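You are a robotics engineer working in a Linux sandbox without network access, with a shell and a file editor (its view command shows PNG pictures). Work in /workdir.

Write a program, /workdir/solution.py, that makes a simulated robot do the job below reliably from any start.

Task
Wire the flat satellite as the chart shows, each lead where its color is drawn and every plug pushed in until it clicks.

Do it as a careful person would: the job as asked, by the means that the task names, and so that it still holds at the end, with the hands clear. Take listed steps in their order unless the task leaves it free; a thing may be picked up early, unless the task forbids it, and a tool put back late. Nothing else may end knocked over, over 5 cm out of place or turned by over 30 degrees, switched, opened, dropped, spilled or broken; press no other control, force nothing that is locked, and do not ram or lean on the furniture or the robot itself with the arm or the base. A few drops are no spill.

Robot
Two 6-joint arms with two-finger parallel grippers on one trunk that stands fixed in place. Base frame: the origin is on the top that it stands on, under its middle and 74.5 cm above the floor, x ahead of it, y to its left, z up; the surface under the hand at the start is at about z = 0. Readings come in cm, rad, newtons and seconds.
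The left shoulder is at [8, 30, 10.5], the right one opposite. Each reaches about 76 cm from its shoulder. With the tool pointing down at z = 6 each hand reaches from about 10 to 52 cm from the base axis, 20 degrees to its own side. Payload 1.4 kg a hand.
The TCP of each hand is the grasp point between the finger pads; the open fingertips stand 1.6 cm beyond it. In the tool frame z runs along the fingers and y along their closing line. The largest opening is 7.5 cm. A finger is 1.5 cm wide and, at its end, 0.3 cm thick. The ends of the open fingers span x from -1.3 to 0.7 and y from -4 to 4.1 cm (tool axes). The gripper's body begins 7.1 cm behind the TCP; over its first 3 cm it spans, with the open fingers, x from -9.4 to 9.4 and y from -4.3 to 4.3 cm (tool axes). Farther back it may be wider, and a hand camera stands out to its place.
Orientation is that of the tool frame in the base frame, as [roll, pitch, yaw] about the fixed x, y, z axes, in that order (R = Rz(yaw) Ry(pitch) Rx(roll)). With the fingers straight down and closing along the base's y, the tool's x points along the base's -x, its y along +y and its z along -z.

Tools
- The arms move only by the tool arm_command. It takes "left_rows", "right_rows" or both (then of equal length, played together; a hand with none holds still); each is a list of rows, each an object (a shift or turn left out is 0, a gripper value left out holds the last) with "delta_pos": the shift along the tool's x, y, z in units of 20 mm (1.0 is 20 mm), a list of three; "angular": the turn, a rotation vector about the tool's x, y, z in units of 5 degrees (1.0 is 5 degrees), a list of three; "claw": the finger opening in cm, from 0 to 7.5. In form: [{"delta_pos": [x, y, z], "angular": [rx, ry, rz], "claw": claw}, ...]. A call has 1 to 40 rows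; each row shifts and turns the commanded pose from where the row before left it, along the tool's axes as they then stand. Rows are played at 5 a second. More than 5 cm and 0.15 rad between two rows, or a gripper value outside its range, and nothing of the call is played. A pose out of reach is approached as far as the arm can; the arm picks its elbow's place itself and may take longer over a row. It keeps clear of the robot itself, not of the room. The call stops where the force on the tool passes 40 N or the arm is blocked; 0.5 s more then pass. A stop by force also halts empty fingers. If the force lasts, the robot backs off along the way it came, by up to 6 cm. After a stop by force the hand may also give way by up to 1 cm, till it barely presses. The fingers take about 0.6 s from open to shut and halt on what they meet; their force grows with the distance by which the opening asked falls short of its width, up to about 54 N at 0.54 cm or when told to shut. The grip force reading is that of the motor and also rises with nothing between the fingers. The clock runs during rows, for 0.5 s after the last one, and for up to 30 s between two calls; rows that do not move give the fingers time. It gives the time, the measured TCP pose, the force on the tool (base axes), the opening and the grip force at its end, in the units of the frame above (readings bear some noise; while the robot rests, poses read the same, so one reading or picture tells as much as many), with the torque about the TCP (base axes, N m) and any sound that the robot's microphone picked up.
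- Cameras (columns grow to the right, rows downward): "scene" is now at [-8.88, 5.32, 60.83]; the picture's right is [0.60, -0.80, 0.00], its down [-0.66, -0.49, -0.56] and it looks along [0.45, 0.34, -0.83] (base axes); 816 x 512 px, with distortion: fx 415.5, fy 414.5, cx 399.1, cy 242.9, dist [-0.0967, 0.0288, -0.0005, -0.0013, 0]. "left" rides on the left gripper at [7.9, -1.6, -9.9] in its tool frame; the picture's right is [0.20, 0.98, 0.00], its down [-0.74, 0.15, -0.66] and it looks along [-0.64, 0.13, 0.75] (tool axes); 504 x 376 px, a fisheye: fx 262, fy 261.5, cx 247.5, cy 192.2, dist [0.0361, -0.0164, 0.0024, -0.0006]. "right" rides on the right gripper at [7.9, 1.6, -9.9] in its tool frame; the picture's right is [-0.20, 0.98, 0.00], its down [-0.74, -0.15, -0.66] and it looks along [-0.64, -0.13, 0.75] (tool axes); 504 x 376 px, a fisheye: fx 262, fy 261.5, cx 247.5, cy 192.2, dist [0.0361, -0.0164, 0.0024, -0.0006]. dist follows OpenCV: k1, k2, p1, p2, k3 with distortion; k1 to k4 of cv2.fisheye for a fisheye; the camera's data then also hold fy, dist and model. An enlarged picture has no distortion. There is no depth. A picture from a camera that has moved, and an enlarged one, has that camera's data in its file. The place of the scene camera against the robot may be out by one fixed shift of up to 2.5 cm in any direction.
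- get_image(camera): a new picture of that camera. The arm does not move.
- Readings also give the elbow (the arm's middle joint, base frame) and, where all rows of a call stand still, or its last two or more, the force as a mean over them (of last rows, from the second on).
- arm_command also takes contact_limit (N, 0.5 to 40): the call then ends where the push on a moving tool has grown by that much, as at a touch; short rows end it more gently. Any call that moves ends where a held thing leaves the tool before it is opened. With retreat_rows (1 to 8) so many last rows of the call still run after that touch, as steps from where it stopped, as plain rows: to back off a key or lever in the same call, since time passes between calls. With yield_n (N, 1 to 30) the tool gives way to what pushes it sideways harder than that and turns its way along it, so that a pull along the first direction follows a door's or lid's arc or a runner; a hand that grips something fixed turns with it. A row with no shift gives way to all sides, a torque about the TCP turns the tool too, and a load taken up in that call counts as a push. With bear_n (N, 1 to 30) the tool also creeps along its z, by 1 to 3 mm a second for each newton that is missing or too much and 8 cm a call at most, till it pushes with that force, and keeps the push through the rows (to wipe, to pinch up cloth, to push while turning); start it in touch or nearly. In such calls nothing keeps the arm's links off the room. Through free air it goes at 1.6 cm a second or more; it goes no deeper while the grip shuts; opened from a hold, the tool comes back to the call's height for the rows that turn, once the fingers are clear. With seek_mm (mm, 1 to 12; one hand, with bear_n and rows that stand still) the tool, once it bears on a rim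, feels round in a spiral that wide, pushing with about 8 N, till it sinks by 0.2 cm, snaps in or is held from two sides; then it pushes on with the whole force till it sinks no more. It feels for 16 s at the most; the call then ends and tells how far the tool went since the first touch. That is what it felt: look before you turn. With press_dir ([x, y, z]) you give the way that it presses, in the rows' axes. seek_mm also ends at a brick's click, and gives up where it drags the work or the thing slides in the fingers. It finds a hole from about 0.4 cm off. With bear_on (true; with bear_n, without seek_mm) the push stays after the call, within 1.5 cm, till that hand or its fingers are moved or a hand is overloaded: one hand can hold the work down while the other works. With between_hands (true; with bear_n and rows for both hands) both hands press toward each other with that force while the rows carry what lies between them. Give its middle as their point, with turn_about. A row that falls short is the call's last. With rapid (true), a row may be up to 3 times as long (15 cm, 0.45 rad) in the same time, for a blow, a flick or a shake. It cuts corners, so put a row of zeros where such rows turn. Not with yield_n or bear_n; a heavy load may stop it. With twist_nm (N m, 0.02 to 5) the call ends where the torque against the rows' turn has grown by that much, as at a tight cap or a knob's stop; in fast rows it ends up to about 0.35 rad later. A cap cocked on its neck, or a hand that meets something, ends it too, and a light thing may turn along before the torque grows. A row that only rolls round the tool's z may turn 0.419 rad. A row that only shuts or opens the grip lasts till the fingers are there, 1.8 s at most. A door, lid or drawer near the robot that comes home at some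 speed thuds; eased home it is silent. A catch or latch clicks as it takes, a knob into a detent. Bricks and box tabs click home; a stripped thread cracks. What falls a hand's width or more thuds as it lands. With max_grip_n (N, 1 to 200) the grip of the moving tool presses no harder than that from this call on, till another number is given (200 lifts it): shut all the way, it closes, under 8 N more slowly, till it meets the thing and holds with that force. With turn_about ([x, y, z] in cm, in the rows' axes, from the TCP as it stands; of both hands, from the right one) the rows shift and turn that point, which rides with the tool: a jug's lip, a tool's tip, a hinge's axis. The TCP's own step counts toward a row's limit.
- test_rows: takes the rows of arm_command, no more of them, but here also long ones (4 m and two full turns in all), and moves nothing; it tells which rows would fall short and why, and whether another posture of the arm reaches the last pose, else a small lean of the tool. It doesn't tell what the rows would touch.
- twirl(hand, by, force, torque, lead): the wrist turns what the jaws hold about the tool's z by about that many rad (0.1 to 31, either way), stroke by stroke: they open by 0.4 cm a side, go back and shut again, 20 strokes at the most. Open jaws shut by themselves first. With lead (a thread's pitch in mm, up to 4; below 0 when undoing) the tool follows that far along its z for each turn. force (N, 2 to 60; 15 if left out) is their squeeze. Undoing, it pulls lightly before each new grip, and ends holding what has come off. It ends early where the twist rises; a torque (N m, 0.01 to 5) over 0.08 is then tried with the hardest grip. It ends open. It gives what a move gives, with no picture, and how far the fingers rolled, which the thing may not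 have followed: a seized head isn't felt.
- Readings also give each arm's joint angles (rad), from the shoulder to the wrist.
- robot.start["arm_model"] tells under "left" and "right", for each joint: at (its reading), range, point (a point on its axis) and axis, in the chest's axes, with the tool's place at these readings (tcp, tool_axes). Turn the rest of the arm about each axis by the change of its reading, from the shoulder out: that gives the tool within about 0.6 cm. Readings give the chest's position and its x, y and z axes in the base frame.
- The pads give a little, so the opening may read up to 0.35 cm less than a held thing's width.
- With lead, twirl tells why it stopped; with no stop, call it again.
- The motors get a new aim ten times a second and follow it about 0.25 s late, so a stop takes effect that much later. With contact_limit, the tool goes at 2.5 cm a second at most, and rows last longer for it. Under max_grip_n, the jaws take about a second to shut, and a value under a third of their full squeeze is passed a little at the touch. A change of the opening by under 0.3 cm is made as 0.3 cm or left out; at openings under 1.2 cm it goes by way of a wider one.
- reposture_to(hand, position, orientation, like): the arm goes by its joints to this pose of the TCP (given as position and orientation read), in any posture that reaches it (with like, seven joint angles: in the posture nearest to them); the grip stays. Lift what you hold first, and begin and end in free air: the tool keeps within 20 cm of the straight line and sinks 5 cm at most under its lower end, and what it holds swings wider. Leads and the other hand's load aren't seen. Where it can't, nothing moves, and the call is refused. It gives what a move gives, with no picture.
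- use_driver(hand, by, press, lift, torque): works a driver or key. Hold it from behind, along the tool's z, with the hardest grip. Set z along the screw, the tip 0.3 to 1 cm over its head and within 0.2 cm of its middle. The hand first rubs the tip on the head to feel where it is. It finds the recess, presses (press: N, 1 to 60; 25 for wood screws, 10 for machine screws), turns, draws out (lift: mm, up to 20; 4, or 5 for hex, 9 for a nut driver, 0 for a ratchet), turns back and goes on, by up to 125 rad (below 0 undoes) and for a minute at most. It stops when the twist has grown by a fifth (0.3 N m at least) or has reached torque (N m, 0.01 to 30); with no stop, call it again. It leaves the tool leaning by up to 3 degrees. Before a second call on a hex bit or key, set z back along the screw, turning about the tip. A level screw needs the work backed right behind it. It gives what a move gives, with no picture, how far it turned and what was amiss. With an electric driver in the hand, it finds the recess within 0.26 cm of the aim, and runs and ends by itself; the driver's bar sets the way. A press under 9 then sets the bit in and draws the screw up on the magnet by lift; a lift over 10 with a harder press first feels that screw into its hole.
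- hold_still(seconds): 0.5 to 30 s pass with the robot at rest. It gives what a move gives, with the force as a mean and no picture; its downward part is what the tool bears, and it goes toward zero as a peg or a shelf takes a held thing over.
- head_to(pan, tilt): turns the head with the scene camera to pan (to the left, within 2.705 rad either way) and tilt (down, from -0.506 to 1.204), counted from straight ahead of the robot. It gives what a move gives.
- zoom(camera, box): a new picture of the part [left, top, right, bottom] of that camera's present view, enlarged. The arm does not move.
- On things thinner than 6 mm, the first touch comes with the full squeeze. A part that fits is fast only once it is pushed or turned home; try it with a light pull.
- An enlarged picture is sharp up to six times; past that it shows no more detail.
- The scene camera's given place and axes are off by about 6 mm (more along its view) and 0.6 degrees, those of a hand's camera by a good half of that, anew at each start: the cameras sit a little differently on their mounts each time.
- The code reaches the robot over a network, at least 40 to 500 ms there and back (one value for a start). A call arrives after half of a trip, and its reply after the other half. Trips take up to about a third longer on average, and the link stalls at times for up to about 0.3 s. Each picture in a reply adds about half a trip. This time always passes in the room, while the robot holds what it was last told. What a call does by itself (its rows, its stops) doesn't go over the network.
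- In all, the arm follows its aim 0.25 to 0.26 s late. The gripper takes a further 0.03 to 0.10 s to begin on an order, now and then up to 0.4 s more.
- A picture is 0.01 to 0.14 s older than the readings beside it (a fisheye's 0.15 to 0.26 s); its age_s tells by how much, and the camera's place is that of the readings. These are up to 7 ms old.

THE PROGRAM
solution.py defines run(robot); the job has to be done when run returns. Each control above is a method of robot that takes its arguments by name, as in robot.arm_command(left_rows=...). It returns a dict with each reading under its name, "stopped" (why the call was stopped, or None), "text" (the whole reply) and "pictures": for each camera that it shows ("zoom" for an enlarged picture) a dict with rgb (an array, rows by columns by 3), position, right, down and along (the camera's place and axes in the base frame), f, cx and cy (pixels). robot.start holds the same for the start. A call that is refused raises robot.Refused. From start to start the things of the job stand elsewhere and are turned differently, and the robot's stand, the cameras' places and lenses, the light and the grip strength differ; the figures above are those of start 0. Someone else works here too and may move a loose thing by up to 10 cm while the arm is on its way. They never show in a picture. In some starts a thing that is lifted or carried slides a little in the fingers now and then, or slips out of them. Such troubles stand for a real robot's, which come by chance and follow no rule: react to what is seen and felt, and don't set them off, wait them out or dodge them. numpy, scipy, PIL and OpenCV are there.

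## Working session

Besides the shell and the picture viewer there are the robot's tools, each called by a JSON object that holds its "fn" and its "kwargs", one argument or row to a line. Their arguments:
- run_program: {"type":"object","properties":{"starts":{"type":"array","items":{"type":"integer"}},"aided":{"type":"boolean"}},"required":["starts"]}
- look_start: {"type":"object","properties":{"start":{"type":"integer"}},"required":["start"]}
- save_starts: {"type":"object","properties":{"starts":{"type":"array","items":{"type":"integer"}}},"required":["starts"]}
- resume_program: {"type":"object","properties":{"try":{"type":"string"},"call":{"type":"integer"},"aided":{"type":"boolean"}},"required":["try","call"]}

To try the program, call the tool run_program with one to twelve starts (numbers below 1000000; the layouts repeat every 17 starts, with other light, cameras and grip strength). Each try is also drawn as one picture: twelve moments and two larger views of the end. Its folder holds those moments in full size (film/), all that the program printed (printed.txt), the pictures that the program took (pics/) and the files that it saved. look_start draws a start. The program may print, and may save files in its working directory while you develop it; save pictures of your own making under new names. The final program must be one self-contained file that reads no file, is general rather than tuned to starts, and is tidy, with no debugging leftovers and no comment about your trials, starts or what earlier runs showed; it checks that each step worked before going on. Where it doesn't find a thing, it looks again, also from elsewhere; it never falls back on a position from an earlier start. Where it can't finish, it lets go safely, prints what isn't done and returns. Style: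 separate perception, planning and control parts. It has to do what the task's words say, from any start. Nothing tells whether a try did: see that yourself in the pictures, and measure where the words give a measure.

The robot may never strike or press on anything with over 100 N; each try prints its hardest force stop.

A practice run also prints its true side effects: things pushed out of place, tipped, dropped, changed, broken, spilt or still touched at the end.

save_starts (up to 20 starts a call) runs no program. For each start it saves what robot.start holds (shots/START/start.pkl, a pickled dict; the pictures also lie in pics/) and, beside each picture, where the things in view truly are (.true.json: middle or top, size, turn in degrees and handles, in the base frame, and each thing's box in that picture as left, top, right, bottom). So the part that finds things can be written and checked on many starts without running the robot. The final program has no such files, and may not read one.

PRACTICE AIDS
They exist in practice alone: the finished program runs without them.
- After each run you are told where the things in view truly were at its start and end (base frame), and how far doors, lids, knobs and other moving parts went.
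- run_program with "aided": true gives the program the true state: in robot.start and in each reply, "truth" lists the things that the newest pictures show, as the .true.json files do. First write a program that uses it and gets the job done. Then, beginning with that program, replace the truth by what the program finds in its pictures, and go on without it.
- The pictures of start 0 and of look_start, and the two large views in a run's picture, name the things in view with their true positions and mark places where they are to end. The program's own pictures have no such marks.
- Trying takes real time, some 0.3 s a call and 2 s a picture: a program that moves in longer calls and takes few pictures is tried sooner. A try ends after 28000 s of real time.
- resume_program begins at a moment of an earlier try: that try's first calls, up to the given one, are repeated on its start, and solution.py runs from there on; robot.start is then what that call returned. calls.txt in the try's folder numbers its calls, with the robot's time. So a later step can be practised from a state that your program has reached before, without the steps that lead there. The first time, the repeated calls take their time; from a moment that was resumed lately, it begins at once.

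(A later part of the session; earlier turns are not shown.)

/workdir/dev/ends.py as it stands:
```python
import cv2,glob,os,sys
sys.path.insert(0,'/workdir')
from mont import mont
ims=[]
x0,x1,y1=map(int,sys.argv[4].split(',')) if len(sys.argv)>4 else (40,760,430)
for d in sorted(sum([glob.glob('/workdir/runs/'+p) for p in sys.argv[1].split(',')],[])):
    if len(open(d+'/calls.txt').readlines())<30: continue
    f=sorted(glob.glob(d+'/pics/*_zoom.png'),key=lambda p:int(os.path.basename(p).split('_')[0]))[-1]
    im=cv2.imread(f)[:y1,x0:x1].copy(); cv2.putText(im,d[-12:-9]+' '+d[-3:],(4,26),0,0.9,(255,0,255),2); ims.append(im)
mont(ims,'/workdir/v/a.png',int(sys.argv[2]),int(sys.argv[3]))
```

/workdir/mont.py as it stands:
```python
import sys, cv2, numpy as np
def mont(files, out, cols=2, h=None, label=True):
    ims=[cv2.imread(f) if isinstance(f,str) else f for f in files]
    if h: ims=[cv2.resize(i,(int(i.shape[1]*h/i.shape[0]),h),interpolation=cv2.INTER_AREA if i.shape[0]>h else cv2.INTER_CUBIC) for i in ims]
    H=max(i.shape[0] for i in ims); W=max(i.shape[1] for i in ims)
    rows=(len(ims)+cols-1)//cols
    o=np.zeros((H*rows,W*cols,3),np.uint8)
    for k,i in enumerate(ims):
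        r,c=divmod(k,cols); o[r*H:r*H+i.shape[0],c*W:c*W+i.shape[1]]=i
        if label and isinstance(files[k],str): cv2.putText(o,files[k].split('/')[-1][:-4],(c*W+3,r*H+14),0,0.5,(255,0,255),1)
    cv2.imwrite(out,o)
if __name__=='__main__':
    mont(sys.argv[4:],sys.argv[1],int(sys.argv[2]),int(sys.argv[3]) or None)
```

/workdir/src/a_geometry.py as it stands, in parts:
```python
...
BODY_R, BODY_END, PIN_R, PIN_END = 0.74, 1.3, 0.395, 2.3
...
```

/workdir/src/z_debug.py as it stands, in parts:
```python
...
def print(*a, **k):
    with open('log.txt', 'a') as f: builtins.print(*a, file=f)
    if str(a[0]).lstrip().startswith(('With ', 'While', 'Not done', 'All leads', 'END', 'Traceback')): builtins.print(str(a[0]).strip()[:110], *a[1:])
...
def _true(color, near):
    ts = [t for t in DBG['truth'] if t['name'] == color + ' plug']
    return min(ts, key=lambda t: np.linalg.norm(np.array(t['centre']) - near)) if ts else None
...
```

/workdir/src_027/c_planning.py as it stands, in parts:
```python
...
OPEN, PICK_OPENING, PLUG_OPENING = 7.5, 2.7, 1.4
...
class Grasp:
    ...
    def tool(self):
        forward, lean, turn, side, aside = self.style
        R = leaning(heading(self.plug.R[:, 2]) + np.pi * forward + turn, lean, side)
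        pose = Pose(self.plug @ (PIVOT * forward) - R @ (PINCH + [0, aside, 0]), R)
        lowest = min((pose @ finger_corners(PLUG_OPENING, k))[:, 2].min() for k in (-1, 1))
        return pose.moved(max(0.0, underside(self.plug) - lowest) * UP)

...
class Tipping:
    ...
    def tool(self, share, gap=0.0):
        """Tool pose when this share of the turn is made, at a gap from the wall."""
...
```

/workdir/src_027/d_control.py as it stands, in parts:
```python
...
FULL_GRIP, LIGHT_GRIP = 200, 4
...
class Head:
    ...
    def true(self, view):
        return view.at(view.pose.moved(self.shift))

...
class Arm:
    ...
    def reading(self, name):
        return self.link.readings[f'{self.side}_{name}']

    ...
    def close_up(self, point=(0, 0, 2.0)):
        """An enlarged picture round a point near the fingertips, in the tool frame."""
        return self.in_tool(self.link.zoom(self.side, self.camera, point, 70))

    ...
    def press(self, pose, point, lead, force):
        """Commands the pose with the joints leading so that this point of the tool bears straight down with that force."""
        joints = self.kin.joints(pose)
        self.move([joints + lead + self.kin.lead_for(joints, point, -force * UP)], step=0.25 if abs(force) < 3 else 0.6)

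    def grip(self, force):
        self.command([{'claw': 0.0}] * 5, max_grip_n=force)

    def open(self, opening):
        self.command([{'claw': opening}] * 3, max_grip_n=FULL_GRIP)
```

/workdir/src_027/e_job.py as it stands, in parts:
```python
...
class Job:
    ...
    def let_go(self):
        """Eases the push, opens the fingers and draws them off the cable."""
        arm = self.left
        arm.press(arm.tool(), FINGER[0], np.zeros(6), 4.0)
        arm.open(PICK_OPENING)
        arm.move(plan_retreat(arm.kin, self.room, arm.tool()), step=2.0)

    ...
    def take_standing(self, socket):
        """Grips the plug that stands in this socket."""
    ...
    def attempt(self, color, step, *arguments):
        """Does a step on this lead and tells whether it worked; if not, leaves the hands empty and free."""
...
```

View /workdir/v/a.png

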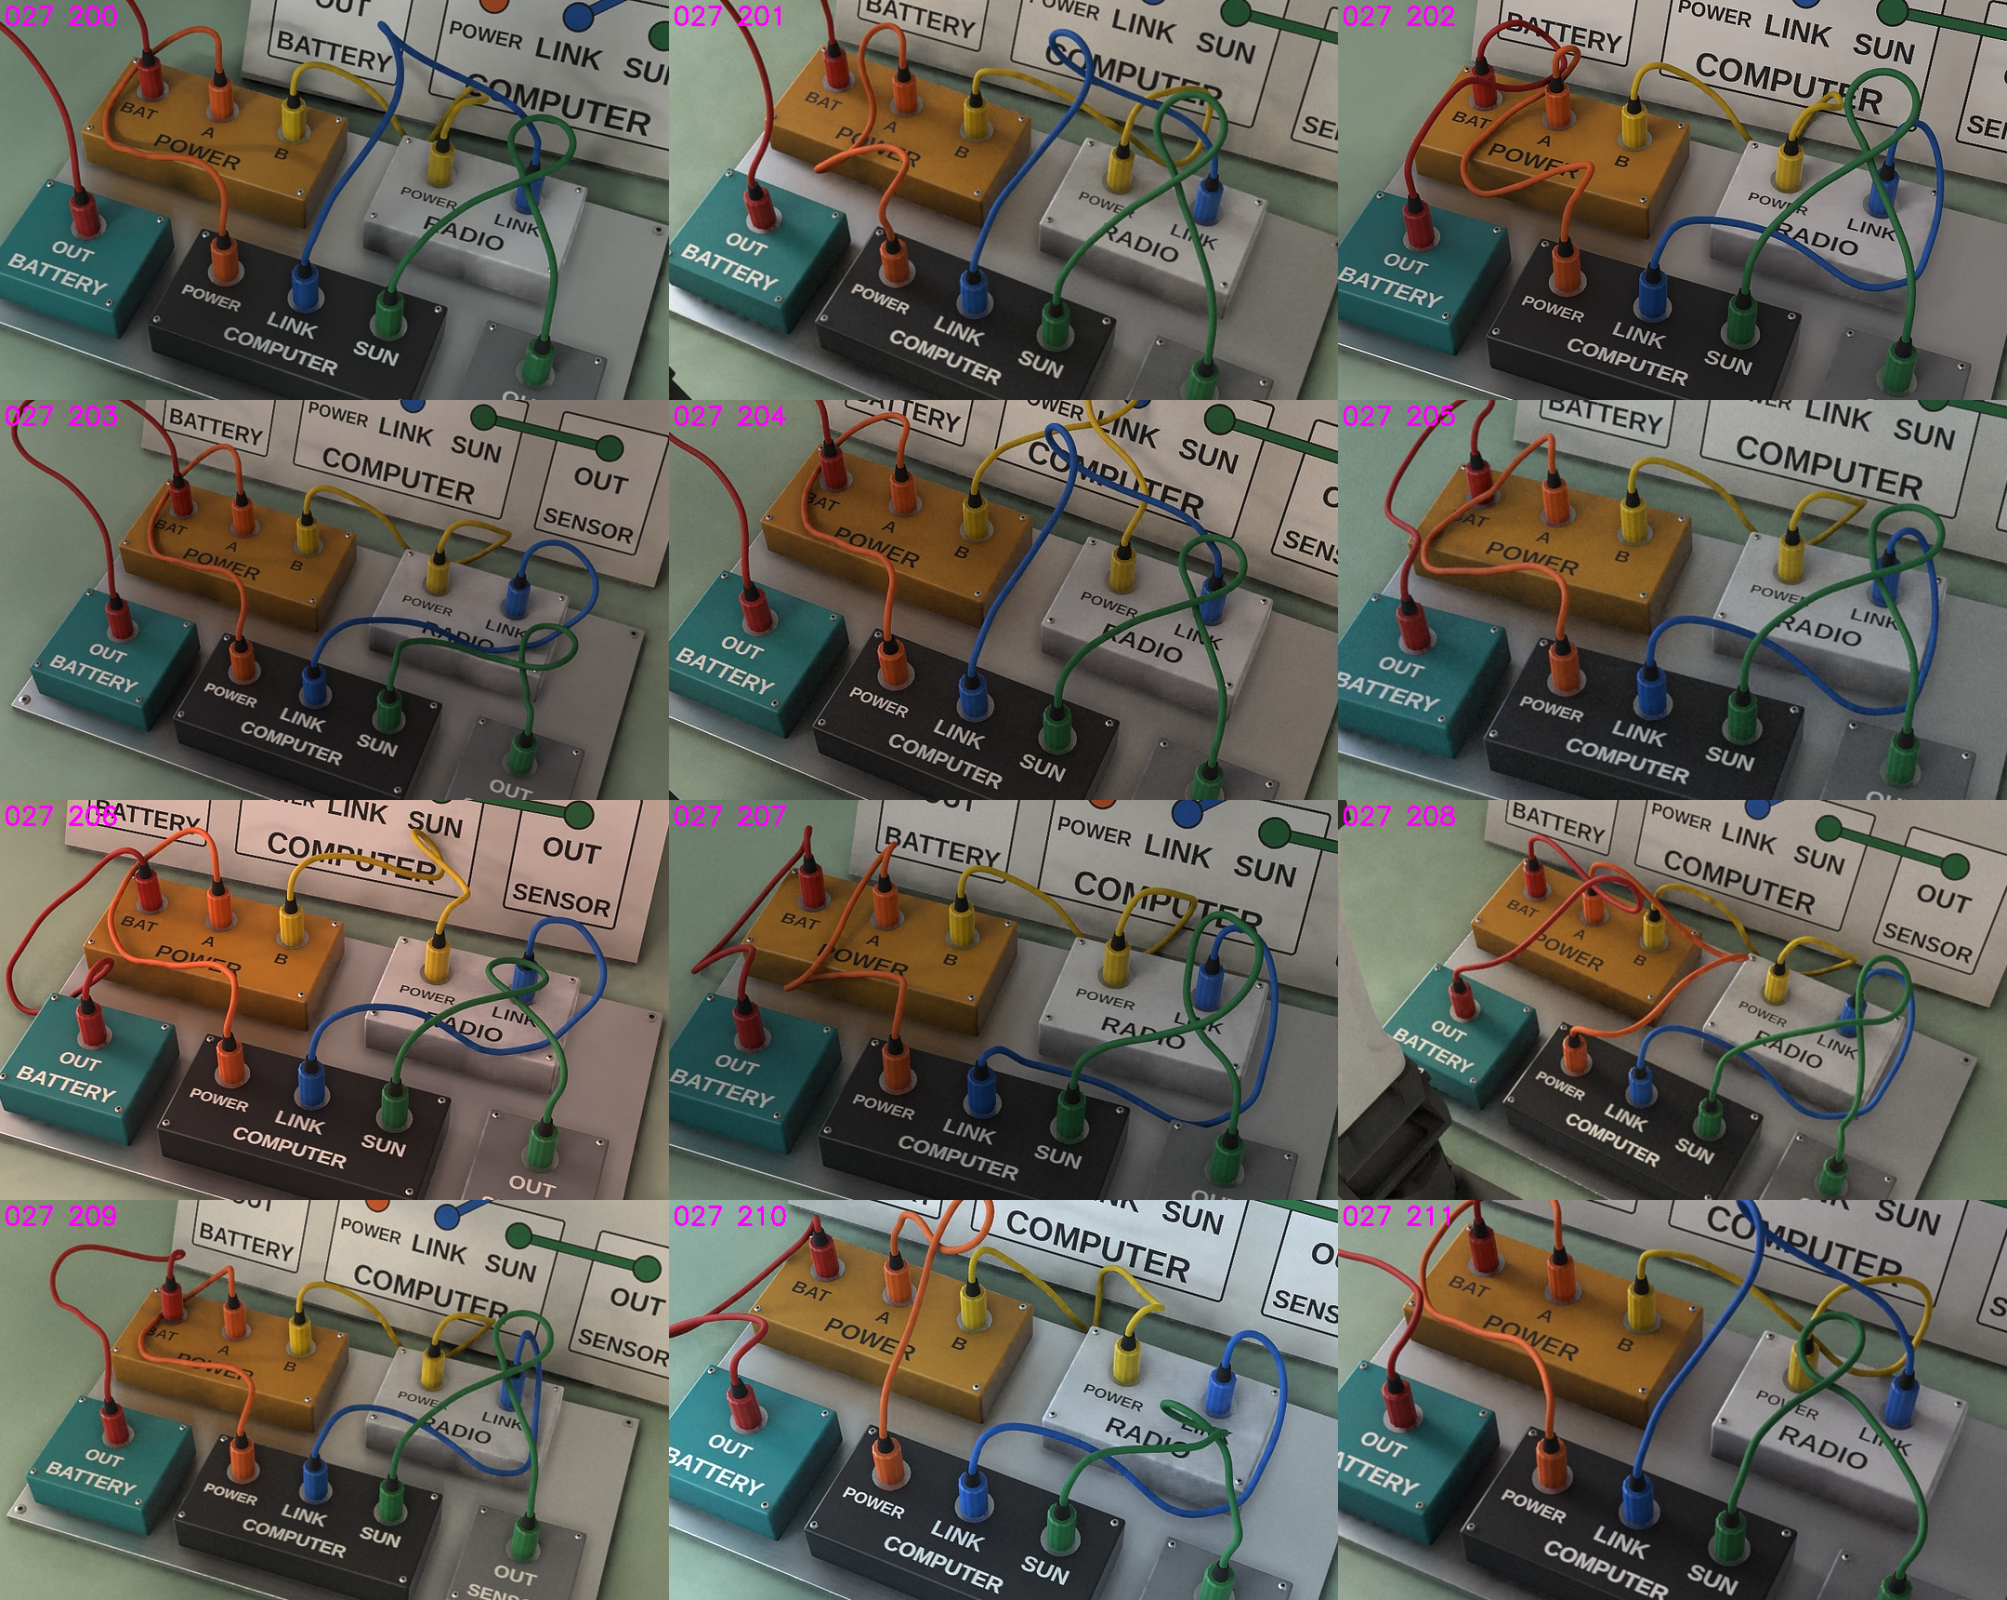

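```bash
cd /workdir && cat dev/tails.py; python3 - <<'E'
import glob,json,numpy as np
seen={}
for d in sorted(glob.glob('shots/*'),key=lambda s:int(s.split('/')[1])):
    s=int(d.split('/')[1])
    if s%17 in seen: continue
    th={}
    for f in glob.glob(d+'/**/*.true.json',recursive=True):
        t=json.load(open(f))
        t=t if isinstance(t,list) else t.get('things',t)
        for x in t: th[(x['name'],tuple(x['centre']))]=x
    seen[s%17]=1
    out={}
    for (n,c),x in th.items():
        if n.endswith('plug'): out.setdefault(n[:3],[]).append('(%.0f,%.0f)'%c[:2])
    bat=[c for (n,c) in th if 'batt' in n.lower()]
    print(s,bat[:1],' '.join(k+''.join(sorted(v)) for k,v in sorted(out.items())))
E
grep -h -E "With|While|=====|END|yaw |hand sees|wall|draw" runs/029_start20[0349]/log.txt | cut -c1-170 | head -80
```

```text
import re,glob,sys,ast
import numpy as np
np.set_printoptions(precision=0,suppress=True)
def nums(s): return np.array([float(x) for x in re.findall(r'-?\d+\.?\d*',s)])
for d in sorted(glob.glob('/workdir/runs/'+sys.argv[1])):
    L=open(d+'/log.txt').read().split('\n'); cur=None; B=None; first=False
    for l in L:
        if ' offsets ' in l and B is None or ' offsets ' in l and '#2' in l: B=nums(l.split(']')[1])[:2]
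        if '=====' in l:
            color=l.split()[3]; two=l.count("'")==4
            if two: cur=dict(c=color,s='')
        if cur is None: continue
        if ' grasp ' in l and two: cur['s']=' from %s'%(nums(l.split(')')[1])[:2]-B)
        if 'draw out' in l and two: n=nums(l.split('draw out')[1]); cur['s']+=' aim %s %.0f'%(n[3:5]-B,n[6])
        if ' look ' in l and two:
            h=nums(l.split('look')[1].split(']')[0]); ps=[p for p in ast.literal_eval('['+l.split('] [',1)[1]) if p[0]==color[0] and p[1][2]<10]
            cur['s']+=' hand %s'%(h[:2]-B)+(' tail %s z%.1f yaw %.0f'%(np.array(ps[0][1][:2])-B,ps[0][1][2],ps[0][2]) if ps else '')
        if ' wall ' in l and two: cur['s']+=' W%s'%nums(l.split('wall')[1])[:2]
        if 'clicked' in l and two: cur['s']+=' '+l.split('into ')[1]
        if ' sees ' in l and not two and 'TRUE' in l:
            t=nums(l.split('TRUE')[1].split(';')[0]); print(d.split('start')[1].rjust(2),color[:3],cur['s'],'=> %s z%.1f yaw %.0f'%(t[:2]-B,t[2],t[3])); cur=None
0 [] blu(24,-13)(25,-17) gre(14,-7)(15,-11) ora(16,51)(18,55) red(13,46)(14,42) yel(7,60)(9,56)
1 [] blu(38,-15)(40,-18) gre(21,-6)(23,-3) ora(34,51)(36,55) red(15,34)(16,30) yel(27,65)(27,69)
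2 [] blu(15,-15)(17,-11) gre(20,2)(21,6) ora(18,46)(21,49) red(17,35)(19,32) yel(39,71)(42,68)
3 [] blu(20,-12)(22,-15) gre(36,-10)(36,-6) ora(36,51)(36,55) red(24,42)(26,46) yel(27,66)(29,62)
4 [] blu(4,-10)(5,-14) gre(15,-4)(15,-9) ora(11,47)(12,43) red(22,49)(24,45) yel(7,64)(8,69)
5 [] blu(36,-15)(36,-19) gre(25,-8)(27,-4) ora(34,55)(35,51) red(15,34)(18,37) yel(26,69)(29,65)
6 [] blu(10,-16)(11,-12) gre(22,-3)(24,-7) ora(11,45)(9,49) red(18,43)(20,47) yel(29,70)(31,67)
7 [] blu(11,-5)(11,-9) gre(7,9)(8,5) ora(10,49)(11,53) red(24,47)(26,43) yel(6,63)(7,59)
8 [] blu(40,-13)(40,-17) gre(17,-4)(18,0) ora(40,55)(42,59) red(28,44)(28,48) yel(21,58)(22,62)
9 [] blu(22,-21)(23,-18) gre(12,-4)(9,-0) ora(14,47)(14,51) red(22,49)(24,45) yel(13,60)(14,56)
10 [] blu(38,-18)(40,-15) gre(22,-4)(24,-1) ora(16,51)(16,55) yel(31,67)(32,71)
11 [] blu(10,-14)(12,-10) gre(18,-5)(20,-8) ora(35,55)(37,59) red(16,36)(18,40) yel(23,61)(25,64)
12 [] blu(11,-9)(12,-5) gre(19,-8)(20,-4) ora(13,54)(13,58) red(30,44)(31,48) yel(24,68)(25,63)
13 [] blu(36,-10)(36,-6) gre(16,-4)(16,-8) ora(17,52)(18,56) red(15,48) yel(34,63)(34,67)
14 [] blu(23,-23)(25,-19) gre(11,6)(9,2) ora(12,40)(14,44) red(26,47)(27,43) yel(8,52)(9,48)
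15 [] blu(15,-13)(16,-9) gre(21,-3)(22,1) ora(34,52)(37,56) red(21,36)(21,40) yel(31,62)
16 [] blu(11,-9)(12,-13) gre(13,2)(15,6) ora(19,55)(22,52) red(19,46)(21,42) yel(28,71)(30,67)
END variant reverse
22s #16 ========= orange ['POWER A', 'COMPUTER POWER'] real 33
26s #18 hand sees orange [15.73 52.67  0.59] yaw 172 s0.50 TRUE [16.6, 52.0, 0.7] yaw -192 tilt 90; [17.06 57.01  0.55] yaw 165 s0.46 TRUE [18.0, 56.3, 0.7] yaw -196 tilt
31s #20 hand sees orange [15.77 52.49  0.63] yaw 169 s0.54 TRUE [16.6, 52.0, 0.7] yaw -192 tilt 90; [17.15 56.87  0.56] yaw 165 s0.52 TRUE [18.0, 56.3, 0.7] yaw -196 tilt
33s #22 refine [15.61 52.5   1.04] d [-0.17  0.01  0.41] yaw 169 rise 5 [1.   0.23 0.95]  TRUE [16.6, 52.0, 0.7] yaw -192 tilt 90
39s #26 draw out [17.15 56.87  0.56] [30.67 45.93  0.74] 148.96902673401405
51s #29 wall (-3.5, 18.2, 1.5707963267948966, 0.62)
55s #31 held [1.16 0.04 1.16] th 89.7 [0.89 0.53 0.88] w 1.37 at [24.3  41.39  6.73] tilt 58 TRUE [25.1, 40.9, 6.8] yaw -99 tilt 53
67s #40 held [ 0.59 -0.04  1.73] th 20.1 [0.99 0.55 1.  ] w 1.37 at [24.12 39.86  7.84] tilt 3 TRUE [24.9, 39.4, 7.7] yaw -102 tilt 4
67s #40 yaw COMPUTER POWER -10.0
72s #43 held [ 0.62 -0.    1.59] th 19.7 [1.  0.3 1. ] w 1.37 at [27.71 25.02  8.09] tilt 0 TRUE [28.5, 24.7, 7.9] yaw -200 tilt 1
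76s #46 held [0.61 0.03 1.69] th 20.9 [1.   0.36 1.  ] w 1.37 at [27.81 24.96  6.8 ] tilt 1 TRUE [28.6, 24.5, 6.7] yaw -201 tilt 1
88s #51 before push  TRUE [28.6, 24.6, 6.2] yaw -201 tilt 0
102s #60 ========= orange ['POWER A'] real 193
104s #62 hand sees orange [23.56 40.41  1.24] yaw 163 s0.45 TRUE [24.4, 39.9, 1.5] yaw -218 tilt 59; 
108s #64 hand sees orange [23.39 40.24  1.42] yaw 155 s0.47 TRUE [24.4, 39.9, 1.5] yaw -218 tilt 59; [34.12 11.61  1.09] yaw 34 s0.13 TRUE [28.4, 24.5, 4.9] yaw -200 tilt
110s #66 refine [23.53 40.23  1.53] d [ 0.14 -0.01  0.11] yaw 153 rise -30 [1.  0.2 1. ]  TRUE [24.4, 39.9, 1.5] yaw -218 tilt 59
116s #70 wall (8.4, 18.2, 1.5707963267948966, 0.62)
121s #72 held [1.39 0.13 1.47] th 74.5 [1.   0.45 1.  ] w 1.4 at [35.71 40.58  7.33] tilt 58 TRUE [36.4, 40.2, 7.4] yaw -107 tilt 51
136s #83 held [ 0.88 -0.01  1.86] th 29.2 [1.   0.58 1.  ] w 1.37 at [35.94 39.8   7.84] tilt 11 TRUE [36.7, 39.3, 7.7] yaw -100 tilt 12
136s #83 yaw POWER A -10.0
141s #86 held [0.87 0.07 1.89] th 29.7 [1.   0.47 1.  ] w 1.37 at [39.35 30.71  7.86] tilt 1 TRUE [39.9, 30.4, 7.8] yaw -198 tilt 1
144s #89 held [0.86 0.04 1.88] th 30.0 [1.   0.44 1.  ] w 1.37 at [39.44 30.5   6.79] tilt 0 TRUE [40.0, 30.2, 6.7] yaw -200 tilt 1
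150s #91 before push  TRUE [40.0, 30.0, 6.3] yaw -199 tilt 0
END seated 2 real 341
END variant reverse
23s #16 ========= orange ['POWER A', 'COMPUTER POWER'] real 35
28s #18 hand sees orange [21.43 52.01  0.71] yaw -143 s0.39 TRUE [21.9, 51.6, 0.8] yaw -144 tilt 90; [18.99 55.5   0.58] yaw -143 s0.34 TRUE [19.4, 55.0, 0.8] yaw -144 ti
31s #20 hand sees orange [21.49 51.81  0.92] yaw -144 s0.59 TRUE [21.9, 51.6, 0.8] yaw -144 tilt 90; [19.02 55.11  1.1 ] yaw -142 s0.56 TRUE [19.4, 55.0, 0.8] yaw -144 ti
33s #22 refine [21.44 51.72  1.1 ] d [-0.05 -0.09  0.17] yaw -143 rise 6 [1.   0.22 1.  ]  TRUE [21.9, 51.6, 0.8] yaw -144 tilt 90
40s #26 draw out [19.02 55.11  1.1 ] [28.67 45.75  0.74] 148.96902673401405
49s #29 wall (-3.5, 18.2, 1.5707963267948966, 0.62)
53s #31 held [0.71 0.07 1.38] th 89.7 [1.  0.5 1. ] w 1.35 at [24.77 41.45  6.83] tilt 57 TRUE [25.1, 40.8, 6.9] yaw -90 tilt 54
66s #40 held [-0.12  0.07  2.22] th 16.9 [1.   0.52 1.  ] w 1.38 at [24.57 40.03  7.64] tilt 1 TRUE [24.9, 39.3, 7.8] yaw -79 tilt 1
66s #40 yaw COMPUTER POWER -10.0
72s #43 held [0.18 0.03 1.9 ] th 16.6 [1.   0.35 1.  ] w 1.38 at [28.05 24.87  8.34] tilt 1 TRUE [28.2, 24.6, 8.3] yaw -178 tilt 1
75s #46 held [0.09 0.02 2.08] th 18.2 [1.   0.28 1.  ] w 1.38 at [28.57 24.61  6.77] tilt 1 TRUE [28.5, 24.4, 6.8] yaw -179 tilt 0
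84s #49 before push  TRUE [28.4, 24.4, 6.4] yaw -178 tilt 2
98s #58 ========= orange ['POWER A'] real 189
100s #60 hand sees orange [27.53 39.96  1.12] yaw 161 s0.44 TRUE [27.8, 39.6, 1.1] yaw -223 tilt 72; 
104s #62 hand sees orange [27.4  39.73  1.28] yaw 154 s0.44 TRUE [27.8, 39.6, 1.1] yaw -223 tilt 72; 
107s #64 refine [27.43 39.75  1.24] d [ 0.03  0.02 -0.03] yaw 155 rise -9 [1.   0.18 1.  ]  TRUE [27.8, 39.6, 1.1] yaw -223 tilt 72
114s #68 wall (8.4, 18.2, 1.5707963267948966, 0.62)
119s #70 held [0.81 0.05 1.54] th 83.8 [1.   0.53 1.  ] w 1.33 at [36.16 41.35  6.84] tilt 60 TRUE [36.4, 40.7, 7.0] yaw -100 tilt 56
132s #79 held [-0.26  0.07  2.6 ] th 28.6 [0.87 0.52 0.8 ] w 1.35 at [36.55 40.32  7.59] tilt 11 TRUE [36.8, 39.6, 7.6] yaw -99 tilt 12
132s #79 yaw POWER A -10.0
137s #82 held [-0.06 -0.01  2.65] th 31.0 [0.95 0.47 0.8 ] w 1.35 at [39.76 30.35  7.89] tilt 3 TRUE [39.5, 30.1, 7.9] yaw -198 tilt 1
140s #85 held [-0.15  0.05  2.48] th 29.9 [1.   0.52 0.4 ] w 1.35 at [40.1  30.22  7.16] tilt 2 TRUE [39.9, 29.9, 7.2] yaw -199 tilt 2
144s #86 before push  TRUE [39.9, 30.1, 6.1] yaw -198 tilt 1
END seated 2 real 328
END variant reverse
24s #16 ========= orange ['POWER A', 'COMPUTER POWER'] real 36
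29s #18 hand sees orange [17.03 51.54  0.83] yaw 150 s0.50 TRUE [16.3, 51.0, 0.8] yaw -209 tilt 89; [18.52 55.69  0.61] yaw 152 s0.42 TRUE [17.7, 55.0, 0.8] yaw -205 tilt
34s #20 hand sees orange [16.99 51.29  0.64] yaw 151 s0.62 TRUE [16.3, 51.0, 0.8] yaw -209 tilt 89; [18.4  55.34  0.66] yaw 155 s0.48 TRUE [17.7, 55.0, 0.8] yaw -205 tilt
37s #22 refine [16.84 51.41  0.86] d [-0.14  0.12  0.22] yaw 152 rise 3 [1.   0.18 1.  ]  TRUE [16.3, 51.0, 0.8] yaw -209 tilt 89
45s #27 draw out [18.4  55.34  0.66] [19.77 45.58  0.74] 160.4281826366305
56s #30 wall (-3.5, 18.2, 1.5707963267948966, 0.62)
60s #32 held [0.77 0.06 1.29] th 88.2 [0.93 0.4  0.89] w 1.36 at [20.57 40.94  6.78] tilt 59 TRUE [19.9, 40.5, 6.9] yaw -93 tilt 56
75s #42 held [0.21 0.08 1.84] th 17.3 [0.97 0.46 1.  ] w 1.36 at [20.63 39.56  8.04] tilt 1 TRUE [20.0, 39.3, 7.9] yaw -101 tilt 2
75s #42 yaw COMPUTER POWER 5.0
80s #45 held [ 0.35 -0.01  1.73] th 17.0 [1.   0.35 1.  ] w 1.36 at [24.12 24.7   8.1 ] tilt 0 TRUE [23.5, 24.7, 7.9] yaw -185 tilt 1
84s #48 held [0.3  0.03 1.82] th 18.7 [1.   0.42 1.  ] w 1.36 at [24.32 24.64  6.74] tilt 2 TRUE [23.5, 24.6, 6.7] yaw -186 tilt 1
89s #50 before push  TRUE [23.5, 24.5, 6.2] yaw -186 tilt 0
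104s #59 ========= orange ['POWER A'] real 176
106s #61 hand sees orange [21.54 43.24  0.7 ] yaw 143 s0.55 TRUE [20.7, 42.7, 1.0] yaw -226 tilt 79; 
111s #63 hand sees orange [21.5  42.85  0.65] yaw 138 s0.55 TRUE [20.7, 42.7, 1.0] yaw -226 tilt 79; 
114s #65 refine [21.45 42.9   0.85] d [-0.06  0.06  0.19] yaw 138 rise -7 [1.   0.19 1.  ]  TRUE [20.7, 42.7, 1.0] yaw -226 tilt 79
121s #69 wall (8.4, 18.2, 1.5707963267948966, 0.62)
127s #71 held [0.86 0.04 0.92] th 86.1 [1.   0.56 0.87] w 1.36 at [32.75 41.03  7.13] tilt 61 TRUE [32.0, 40.7, 7.3] yaw -96 tilt 57
143s #81 held [-0.68  0.08  2.41] th 27.5 [0.82 0.49 1.  ] w 1.36 at [32.34 40.56  7.29] tilt 11 TRUE [31.7, 40.0, 7.5] yaw -103 tilt 12
143s #81 yaw POWER A -10.0
148s #84 held [-0.58  0.07  2.41] th 31.5 [1.   0.44 1.  ] w 1.36 at [35.71 30.34  7.95] tilt 4 TRUE [34.6, 30.3, 8.2] yaw -201 tilt 1
152s #87 held [-0.5   0.04  2.29] th 29.1 [1.   0.47 1.  ] w 1.36 at [35.82 30.05  6.94] tilt 2 TRUE [34.8, 30.0, 7.0] yaw -202 tilt 4
161s #90 before push  TRUE [34.8, 30.0, 6.4] yaw -202 tilt 1
END seated 2 real 336
END variant reverse
26s #16 ========= orange ['POWER A', 'COMPUTER POWER'] real 38
31s #18 hand sees orange [34.56 51.07  0.61] yaw -167 s0.52 TRUE [35.1, 50.7, 0.8] yaw -168 tilt 90; [33.79 55.27  0.52] yaw -168 s0.47 TRUE [34.2, 54.8, 0.8] yaw -168 ti
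34s #20 hand sees orange [34.47 50.79  0.83] yaw -168 s0.59 TRUE [35.1, 50.7, 0.8] yaw -168 tilt 90; [33.57 54.87  0.98] yaw -167 s0.57 TRUE [34.2, 54.8, 0.8] yaw -168 ti
37s #22 refine [34.46 50.8   0.92] d [-0.01  0.    0.08] yaw -168 rise 3 [1.   0.34 1.  ]  TRUE [35.1, 50.7, 0.8] yaw -168 tilt 90
```

```bash
cd /workdir && python3 dev/ends.py '029_*' 3 400 0,816,512
```

```text
(no output)
```

View /workdir/v/a.png

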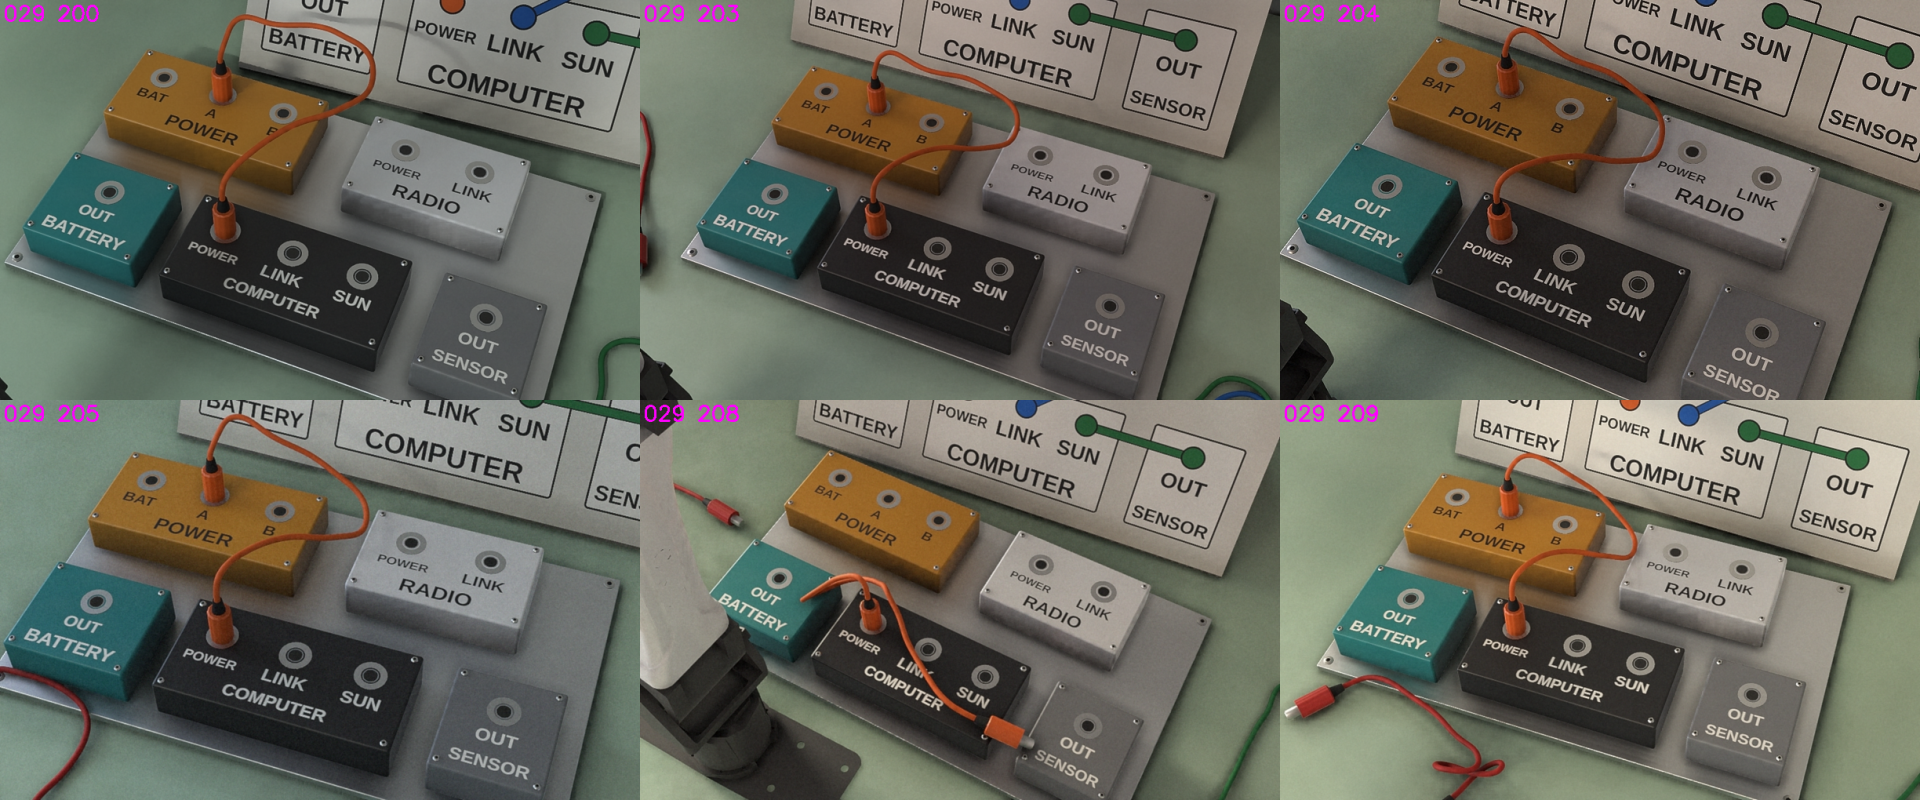

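```bash
cd /workdir && grep -h -B3 RAISED runs/02[3-6]*/log.txt | cut -c1-170 | head -70; for s in 202 210 207; do echo == $s; cat runs/027_start$s/printed.txt | cut -c1-120; done
```

```text
69s #35  tip err [-0.13  0.62 -0.4 ] lag [-0.   0.4 -0.8  1.4 -1.7  0.1] w 1.42
71s #36  tip err [0.02 0.31 0.07] lag [-0.   0.2 -0.6  1.5 -2.6 -0.1] w 1.44
73s #37  tip err [ 0.06 -0.17  0.07] lag [ 0.   0.4 -0.6  1.4 -2.  -0. ] w 1.44
   RAISED #38 yellow plug [20.3, 38.1, 5.1]
--
838s #447  tip err [ 0.31 -0.93 -0.36] lag [-0.4 -0.4  0.   2.2  0.2 -0.3] w 1.42
840s #448  tip err [ 0.24 -0.86  0.28] lag [-0.4 -0.5  0.5  3.7  0.8 -0. ] w 1.43
842s #449  tip err [ 0.12 -0.57  0.41] lag [-0.6  0.1  0.6  4.8  1.2  0.1] w 1.45
   RAISED #450 green plug [19.7, 2.0, 4.9]
--
927s #498  tip err [-0.04  0.7  -0.42] lag [ 0.2  0.2 -0.6  1.1 -1.8  0.1] w 1.43
930s #499  tip err [ 0.    0.37 -0.03] lag [ 0.1  0.  -0.7  1.4 -3.1 -0.1] w 1.44
931s #500  tip err [ 0.1  -0.14 -0.01] lag [ 0.1  0.2 -0.8  1.7 -2.6 -0.2] w 1.44
   RAISED #501 red plug [24.2, 38.1, 5.1]
--
354s #180  tip err [ 0.32 -1.01  0.22] lag [-0.6 -0.2  0.7  2.8  0.6 -0.3] w 1.44
356s #181  tip err [ 0.27 -0.84  0.42] lag [-0.5  0.1  1.   4.4  1.4 -0.3] w 1.44
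358s #182  tip err [ 0.15 -0.35  0.4 ] lag [-0.4  0.8  1.   5.1  1.8 -0.1] w 1.44
   RAISED #183 blue plug [19.6, 1.8, 4.9]
--
1011s #491  tip err [ 0.12  0.69 -0.31] lag [ 1.2 -0.4 -0.2  1.5 -0.4  1.2] w 1.44
1013s #492  tip err [ 0.06  0.38 -0.04] lag [ 1.1 -0.5 -0.4  2.1 -1.6  1.1] w 1.44
1014s #493  tip err [-0.02  0.34  0.07] lag [ 1.4 -0.5 -0.2  2.3 -2.4  1.3] w 1.44
   RAISED #494 red plug [25.1, 38.3, 5.0]
--
1068s #520 held [0.91 0.06 1.3 ] th 80.1 [0.63 0.47 0.88] w 1.33 at [27.31 41.17  6.73] tilt 62 TRUE [28.1, 40.7, 6.9] yaw -42 tilt 55
1076s #524  tip err [-0.13  0.56 -0.55] lag [ 0.8 -0.1 -0.6  1.4 -1.2  0.5] w 1.4
1078s #525  tip err [-0.18  0.58 -0.11] lag [ 1.  -0.6 -0.6  1.5 -3.1  0.6] w 1.44
   RAISED #526 red plug [28.9, 38.4, 5.0]
1081s #526  tip err [-0.08  0.11  0.13] lag [ 0.9 -0.  -0.8  1.6 -3.7  0.7] w 1.47
   RAISED #527 red plug [29.0, 38.2, 5.1]
--
553s #322  tip err [ 0.17  0.7  -0.42] lag [-0.3 -0.3 -0.6  1.9 -1.8 -0.1] w 1.46
555s #323  tip err [0.02 0.61 0.13] lag [ 0.  -0.3 -0.5  2.5 -3.2  0.2] w 1.46
557s #324  tip err [0.01 0.53 0.14] lag [ 0.4  0.1 -0.4  3.1 -4.4  0.6] w 1.46
   RAISED #325 orange plug [20.2, 38.2, 5.1]
--
744s #426 standing [-0.04 -0.02 -0.  ] 1.36 [-1.0, 0.2, 1.6]
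746s #427 pull [-0.06 -0.09  0.05] [-0.1, 3.5, -4.0] 
748s #428 pull [-0.05 -0.13  0.1 ] [0.0, 2.1, -6.5] 
   RAISED #429 green plug [23.4, 6.0, 5.0]
749s #429 pull [-0.02 -0.15  0.16] [-0.3, 2.1, -9.4] 
   RAISED #430 green plug [23.4, 6.0, 5.1]
--
787s #449  push [ 0.05 -0.03 -0.25] F [1.1, 1.0, 0.9] 2.0 
788s #450  push [ 0.09  0.02 -0.39] F [-0.3, -0.6, 5.3] 5.0 
790s #451  push [ 0.01 -0.01 -0.61] F [1.2, -0.8, 7.9] 8.0 
   RAISED #452 green plug [23.4, 6.0, 5.4]
--
224s #111  tip err [-0.11  0.57 -0.37] lag [ 0.4 -0.4 -0.9  0.8 -2.6  0.1] w 1.43
226s #112  tip err [-0.1   0.61 -0.11] lag [ 0.8 -0.4 -1.1  1.1 -3.9 -0.2] w 1.43
228s #113  tip err [-0.07 -0.15  0.13] lag [ 0.9 -0.3 -0.9  0.7 -3.2  0. ] w 1.43
   RAISED #114 yellow plug [42.0, 38.2, 5.0]
--
502s #244  tip err [-0.   -0.71 -0.57] lag [-0.3 -0.1  0.   1.5  1.3 -0.4] w 1.43
504s #245  tip err [ 0.04 -0.36 -0.09] lag [-0.3 -0.2 -0.2  2.5  2.  -0.4] w 1.43
506s #246  tip err [ 0.02 -0.06  0.28] lag [-0.2  0.4 -0.4  2.8  2.3 -0.4] w 1.43
   RAISED #247 blue plug [29.7, 2.0, 5.1]
--
858s #415  tip err [ 0.02  0.29 -0.13] lag [ 0.7 -0.6 -0.4  1.5 -1.9  0.5] w 1.43
860s #416  tip err [-0.08  0.31  0.11] lag [ 1.  -0.5 -0.3  1.4 -2.6  0.6] w 1.43
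861s #417  tip err [-0.01  0.02  0.16] lag [ 0.8 -0.3 -0.   1.1 -2.9  0.4] w 1.43
   RAISED #418 orange plug [30.2, 38.2, 5.1]
--
882s #419  tip err [ 0.15 -0.57  0.14] lag [-0.5 -0.4  0.8  3.   2.1  0.1] w 1.43
884s #420  tip err [ 0.12 -0.41  0.1 ] lag [-0.4 -0.3  0.7  4.   2.8  0.3] w 1.43
886s #421  tip err [ 0.11 -0.17  0.16] lag [-0.3  0.   0.6  4.5  3.   0.4] w 1.43
   RAISED #422 green plug [24.9, 1.9, 4.9]
--
1002s #479  push [-0.17  0.01 -0.89] F [0.2, 1.0, 16.4] 16.0 
== 202
The yellow plug clicked into POWER B.
The yellow plug clicked into RADIO POWER.
The blue plug clicked into RADIO LINK.
The blue plug clicked into COMPUTER LINK.
The orange plug clicked into POWER A.
The orange plug clicked into COMPUTER POWER.
The green plug clicked into SENSOR OUT.
The green plug clicked into COMPUTER SUN.
The red plug clicked into POWER BAT.
With the red lead: the red plug is not where it was seen.
With the red lead: the red plug is not where it was seen.
With the red lead: the fingers missed the plug in POWER BAT.
With the red lead: the plug does not turn upright in this grip.
The red plug clicked into BATTERY OUT.
The red plug has come out of POWER BAT.
With the red lead: the plug is not plain to see in the fingers.
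The red plug clicked into POWER BAT.
All leads are plugged in.
== 210
The yellow plug clicked into POWER B.
With the yellow lead: the yellow plug is not where it was seen.
With the yellow lead: the yellow plug is not where it was seen.
The yellow plug clicked into POWER B.
The yellow plug clicked into RADIO POWER.
The blue plug clicked into RADIO LINK.
With the blue lead: the left arm stopped in row 4 (left hand): the force on the tool passed its limit at 43 N (the readi
With the blue lead: the plug does not turn upright in this grip.
The blue plug clicked into COMPUTER LINK.
The orange plug clicked into POWER A.
The orange plug clicked into COMPUTER POWER.
The green plug clicked into SENSOR OUT.
The green plug clicked into COMPUTER SUN.
The red plug clicked into POWER BAT.
With the red lead: the fingers missed the plug.
The red plug clicked into BATTERY OUT.
All leads are plugged in.
== 207
The yellow plug clicked into POWER B.
The yellow plug clicked into RADIO POWER.
The blue plug clicked into RADIO LINK.
With the blue lead: the plug does not turn upright in this grip.
The blue plug clicked into COMPUTER LINK.
The orange plug clicked into POWER A.
The orange plug clicked into COMPUTER POWER.
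The green plug clicked into SENSOR OUT.
The green plug clicked into COMPUTER SUN.
The red plug clicked into POWER BAT.
With the red lead: the plug does not turn upright in this grip.
The red plug clicked into BATTERY OUT.
The orange plug has come out of POWER A.
The orange plug has come out of COMPUTER POWER.
With the orange lead: the orange plug is not where it was seen.
With the orange lead: the left arm stopped in row 6 (left hand): the force on the tool passed its limit at 42 N (the rea
With the orange lead: the fingers missed the plug.
With the orange lead: the orange plug is not where it was seen.
With the orange lead: the orange plug is not where it was seen.
With the orange lead: the plug does not turn upright in this grip.
The orange plug clicked into POWER A.
With the orange lead: the orange plug is not where it was seen.
With the orange lead: the orange plug is not where it was seen.
With the orange lead: the orange plug is not where it was seen.
The orange plug clicked into POWER A.
The orange plug clicked into COMPUTER POWER.
All leads are plugged in.
```

```bash
cd /workdir && grep -H -E "inspect|press home" runs/02[4-6]*/log.txt | sed -e 's/runs\///; s/\/log.txt//; s/np.float64//g; s/POWER/P/g; s/COMPUTER/C/g; s/RADIO/R/g; s/[()]//g' | tr -d "'" | cut -c1-210 | tail -48
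```

```text
024_start13:295s #150 press home [27.01 25.03  5.46] [-1.6, -0.7, 19.5] 
024_start13:308s #158 inspect {P A: 0.03, C P: 0.09}
024_start7:288s #150 press home [20.75 24.33  5.94] [-0.5, -1.0, 5.8] 
024_start7:290s #151 press home [20.65 24.26  5.89] [-0.1, -1.7, 10.0] 
024_start7:292s #152 press home [20.52 24.23  5.82] [-0.1, -2.8, 14.7] 
024_start7:294s #153 press home [20.29 24.17  5.63] [-0.8, 0.9, 19.7] 
024_start7:308s #161 inspect {P A: 0.06, C P: 0.12}
024_start9:268s #153 press home [23.9  24.46  5.95] [0.6, 0.5, 6.7] 
024_start9:270s #154 press home [23.87 24.47  5.93] [0.4, 1.2, 10.6] 
024_start9:272s #155 press home [23.79 24.51  5.82] [2.3, -0.4, 17.7] 
024_start9:274s #156 press home [23.63 24.58  5.62] [2.4, -0.4, 22.1] 
024_start9:286s #164 inspect {P A: 0.03, C P: 0.03}
025_start12:1010s #520 inspect {P B: 0.05, R P: 0.0, R LINK: 0.07, C LINK: 0.05, P A: 0.04, C P: 0.15, SENSOR OUT: -0.05, C SUN: -0.03, P BAT: 0.0, BATTERY OUT: 0.01}
025_start16:1099s #528 inspect {P B: 0.0, R P: 0.05, R LINK: 0.05, C LINK: -0.02, P A: -0.01, C P: 0.13, SENSOR OUT: -0.01, C SUN: -0.07, P BAT: 0.09, BATTERY OUT: -0.01}
025_start9:960s #539 inspect {P B: 0.01, R P: 0.03, R LINK: 0.03, C LINK: 0.04, P A: 0.03, C P: 0.06, SENSOR OUT: -0.02, C SUN: -0.03, P BAT: 0.01, BATTERY OUT: 0.03}
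026_start102:806s #492 inspect {P B: -0.04, R P: 0.04, R LINK: -0.0, C LINK: 0.08, P A: 0.04, C P: 0.07, SENSOR OUT: -0.01, C SUN: 0.0, P BAT: -0.01, BATTERY OUT: -0.04}
026_start103:1204s #567 inspect {P B: 0.03, R P: 0.06, R LINK: 0.0, C LINK: 0.01, P A: 0.01, C P: 0.05, SENSOR OUT: -0.0, C SUN: -0.06, P BAT: 0.03, BATTERY OUT: 0.02}
026_start104:863s #501 inspect {P B: 0.0, R P: 0.01, R LINK: -0.04, C LINK: 0.01, P A: 0.04, C P: 0.11, SENSOR OUT: -0.01, C SUN: -0.07, P BAT: 0.03, BATTERY OUT: -0.01}
026_start104:877s #508 press home [33.67 24.64  6.05] [1.1, -1.3, 8.0] 
026_start104:879s #509 press home [33.63 24.67  6.03] [-1.9, -1.1, 11.2] 
026_start104:880s #510 press home [33.58 24.68  5.97] [0.5, -1.4, 17.5] 
026_start104:882s #511 press home [33.29 24.75  5.58] [-0.7, -0.9, 21.2] 
026_start104:893s #518 inspect {P B: 0.01, R P: 0.01, R LINK: -0.05, C LINK: 0.01, P A: 0.03, C P: 0.12, SENSOR OUT: -0.01, C SUN: -0.07, P BAT: 0.03, BATTERY OUT: -0.01}
026_start104:907s #525 press home [33.67 24.56  6.02] [-2.9, -0.1, 4.0] 
026_start104:908s #526 press home [33.65 24.54  5.97] [-2.4, -0.1, 12.1] 
026_start104:910s #527 press home [33.55 24.56  5.94] [-1.4, 0.1, 18.3] 
026_start104:912s #528 press home [33.29 24.62  5.51] [-0.2, 0.1, 21.8] 
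026_start104:923s #535 inspect {P B: 0.01, R P: 0.01, R LINK: -0.03, C LINK: 0.01, P A: 0.02, C P: 0.06, SENSOR OUT: -0.01, C SUN: -0.07, P BAT: 0.03, BATTERY OUT: -0.01}
026_start105:791s #478 inspect {P B: -0.0, R P: 0.05, R LINK: 0.01, C LINK: -0.03, P A: 0.04, C P: 0.05, SENSOR OUT: -0.02, C SUN: -0.03, P BAT: 0.02, BATTERY OUT: 0.08}
026_start106:1048s #649 inspect {P B: 0.03, R P: -0.02, R LINK: 0.03, C LINK: 0.03, P A: 0.01, C P: -0.01, SENSOR OUT: -0.07, C SUN: 0.16, P BAT: -0.01, BATTERY OUT: -0.01}
026_start106:1061s #655 press home [16.66 14.84  6.23] [1.2, -2.5, 0.7] 
026_start106:1063s #656 press home [16.59 14.86  6.18] [-0.8, -0.8, 4.6] 
026_start106:1064s #657 press home [16.45 14.91  6.12] [-0.8, 0.6, 9.3] 
026_start106:1066s #658 press home [16.33 14.96  6.  ] [-0.6, -1.9, 16.1] 
026_start106:1078s #665 inspect {P B: 0.02, R P: -0.02, R LINK: 0.03, C LINK: 0.04, P A: 0.02, C P: -0.01, SENSOR OUT: -0.07, C SUN: 0.2, P BAT: -0.0, BATTERY OUT: -0.01}
026_start106:1091s #671 press home [16.62 14.8   6.  ] [1.3, -1.8, 0.9] 
026_start106:1092s #672 press home [16.57 14.83  5.96] [1.2, -1.4, 5.8] 
026_start106:1094s #673 press home [16.43 14.84  5.9 ] [0.9, -1.6, 9.1] 
026_start106:1096s #674 press home [16.29 14.93  5.71] [0.3, -0.9, 15.5] 
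026_start106:1107s #681 inspect {P B: 0.03, R P: -0.01, R LINK: 0.04, C LINK: 0.04, P A: 0.02, C P: -0.01, SENSOR OUT: -0.07, C SUN: 0.16, P BAT: 0.01, BATTERY OUT: -0.01}
026_start107:1129s #569 inspect {P B: 0.02, R P: -0.11, R LINK: -0.01, C LINK: -0.19, P A: -0.02, C P: -0.02, SENSOR OUT: -0.01, C SUN: -0.11, P BAT: -0.02, BATTERY OUT: -0.03}
026_start109:812s #473 inspect {P B: 0.01, R P: -0.02, R LINK: 0.03, C LINK: 0.07, P A: 0.02, C P: 0.09, SENSOR OUT: -0.0, C SUN: -0.06, P BAT: 0.04, BATTERY OUT: -0.05}
026_start111:1193s #720 inspect {P B: -0.01, R P: -0.01, R LINK: -0.04, C LINK: -0.06, P A: 0.0, C P: 0.07, SENSOR OUT: 0.0, C SUN: -0.03, P BAT: -0.01, BATTERY OUT: -0.08}
026_start112:1296s #695 inspect {P B: -0.04, R P: -0.06, R LINK: -0.03, C LINK: -0.06, P A: -0.01, C P: 0.02, SENSOR OUT: -0.01, C SUN: -0.06, P BAT: -0.01, BATTERY OUT: -0.01}
026_start113:963s #558 inspect {P B: -0.01, R P: -0.04, R LINK: 0.02, C LINK: 0.01, P A: -0.01, C P: 0.05, SENSOR OUT: -0.04, C SUN: -0.02, P BAT: 0.01, BATTERY OUT: 0.02}
026_start116:910s #509 inspect {P B: -0.02, R P: -0.02, R LINK: -0.01, C LINK: -0.11, P A: -0.04, C P: 0.06, SENSOR OUT: -0.04, C SUN: -0.04, P BAT: -0.06, BATTERY OUT: -0.09}
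026_start117:1201s #599 inspect {P B: 0.04, R P: 0.01, R LINK: -0.02, C LINK: -0.07, P A: None, C P: None, SENSOR OUT: -0.01, C SUN: -0.07, P BAT: 0.03, BATTERY OUT: 0.04}
026_start117:1406s #701 inspect {P B: 0.04, R P: 0.02, R LINK: -0.03, C LINK: -0.06, SENSOR OUT: -0.0, C SUN: -0.07, P BAT: -0.0, BATTERY OUT: 0.03, P A: 0.01, C P: -0.01}
```

```bash
cd /workdir && cat >> src/z_debug.py <<'E'

def t_pull(job):
    job.attempt('orange', job.connect, 'orange')
    socket = next(iter(job.room.seated)); arm = job.left
    def z(what):
        arm.close_up(); t = _true('orange', arm.tool().p)
        print('END', what, t['centre'], t['tilt'], arm.reading('force')[2], repr(arm.heard)[:50]); arm.heard = ''
    for top in (9, 11, 13, 15, 17):
        job.take_standing(socket); z('taken'); tip = job.held @ [0, 0, PIN_END]; start = arm.tool()
        for force in (5, top - 2, top):
            arm.press(arm.tool(), tip, np.zeros(6), -force)
        z('pulled %d' % top)
        if arm.tool().p[2] > start.p[2] + 0.8: break
        arm.press(arm.tool(), tip, np.zeros(6), -1); arm.open(PICK_OPENING); z(' released')
        arm.grip(FULL_GRIP)
        for force in (6, 12, 18, 22):
            arm.press(arm.tool(), tip, np.zeros(6), force); z('  pressed %d' % force)
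        job.let_go()
E
python3 build.py "SCRIPT='t_pull'"
```

```text
(no output)
```

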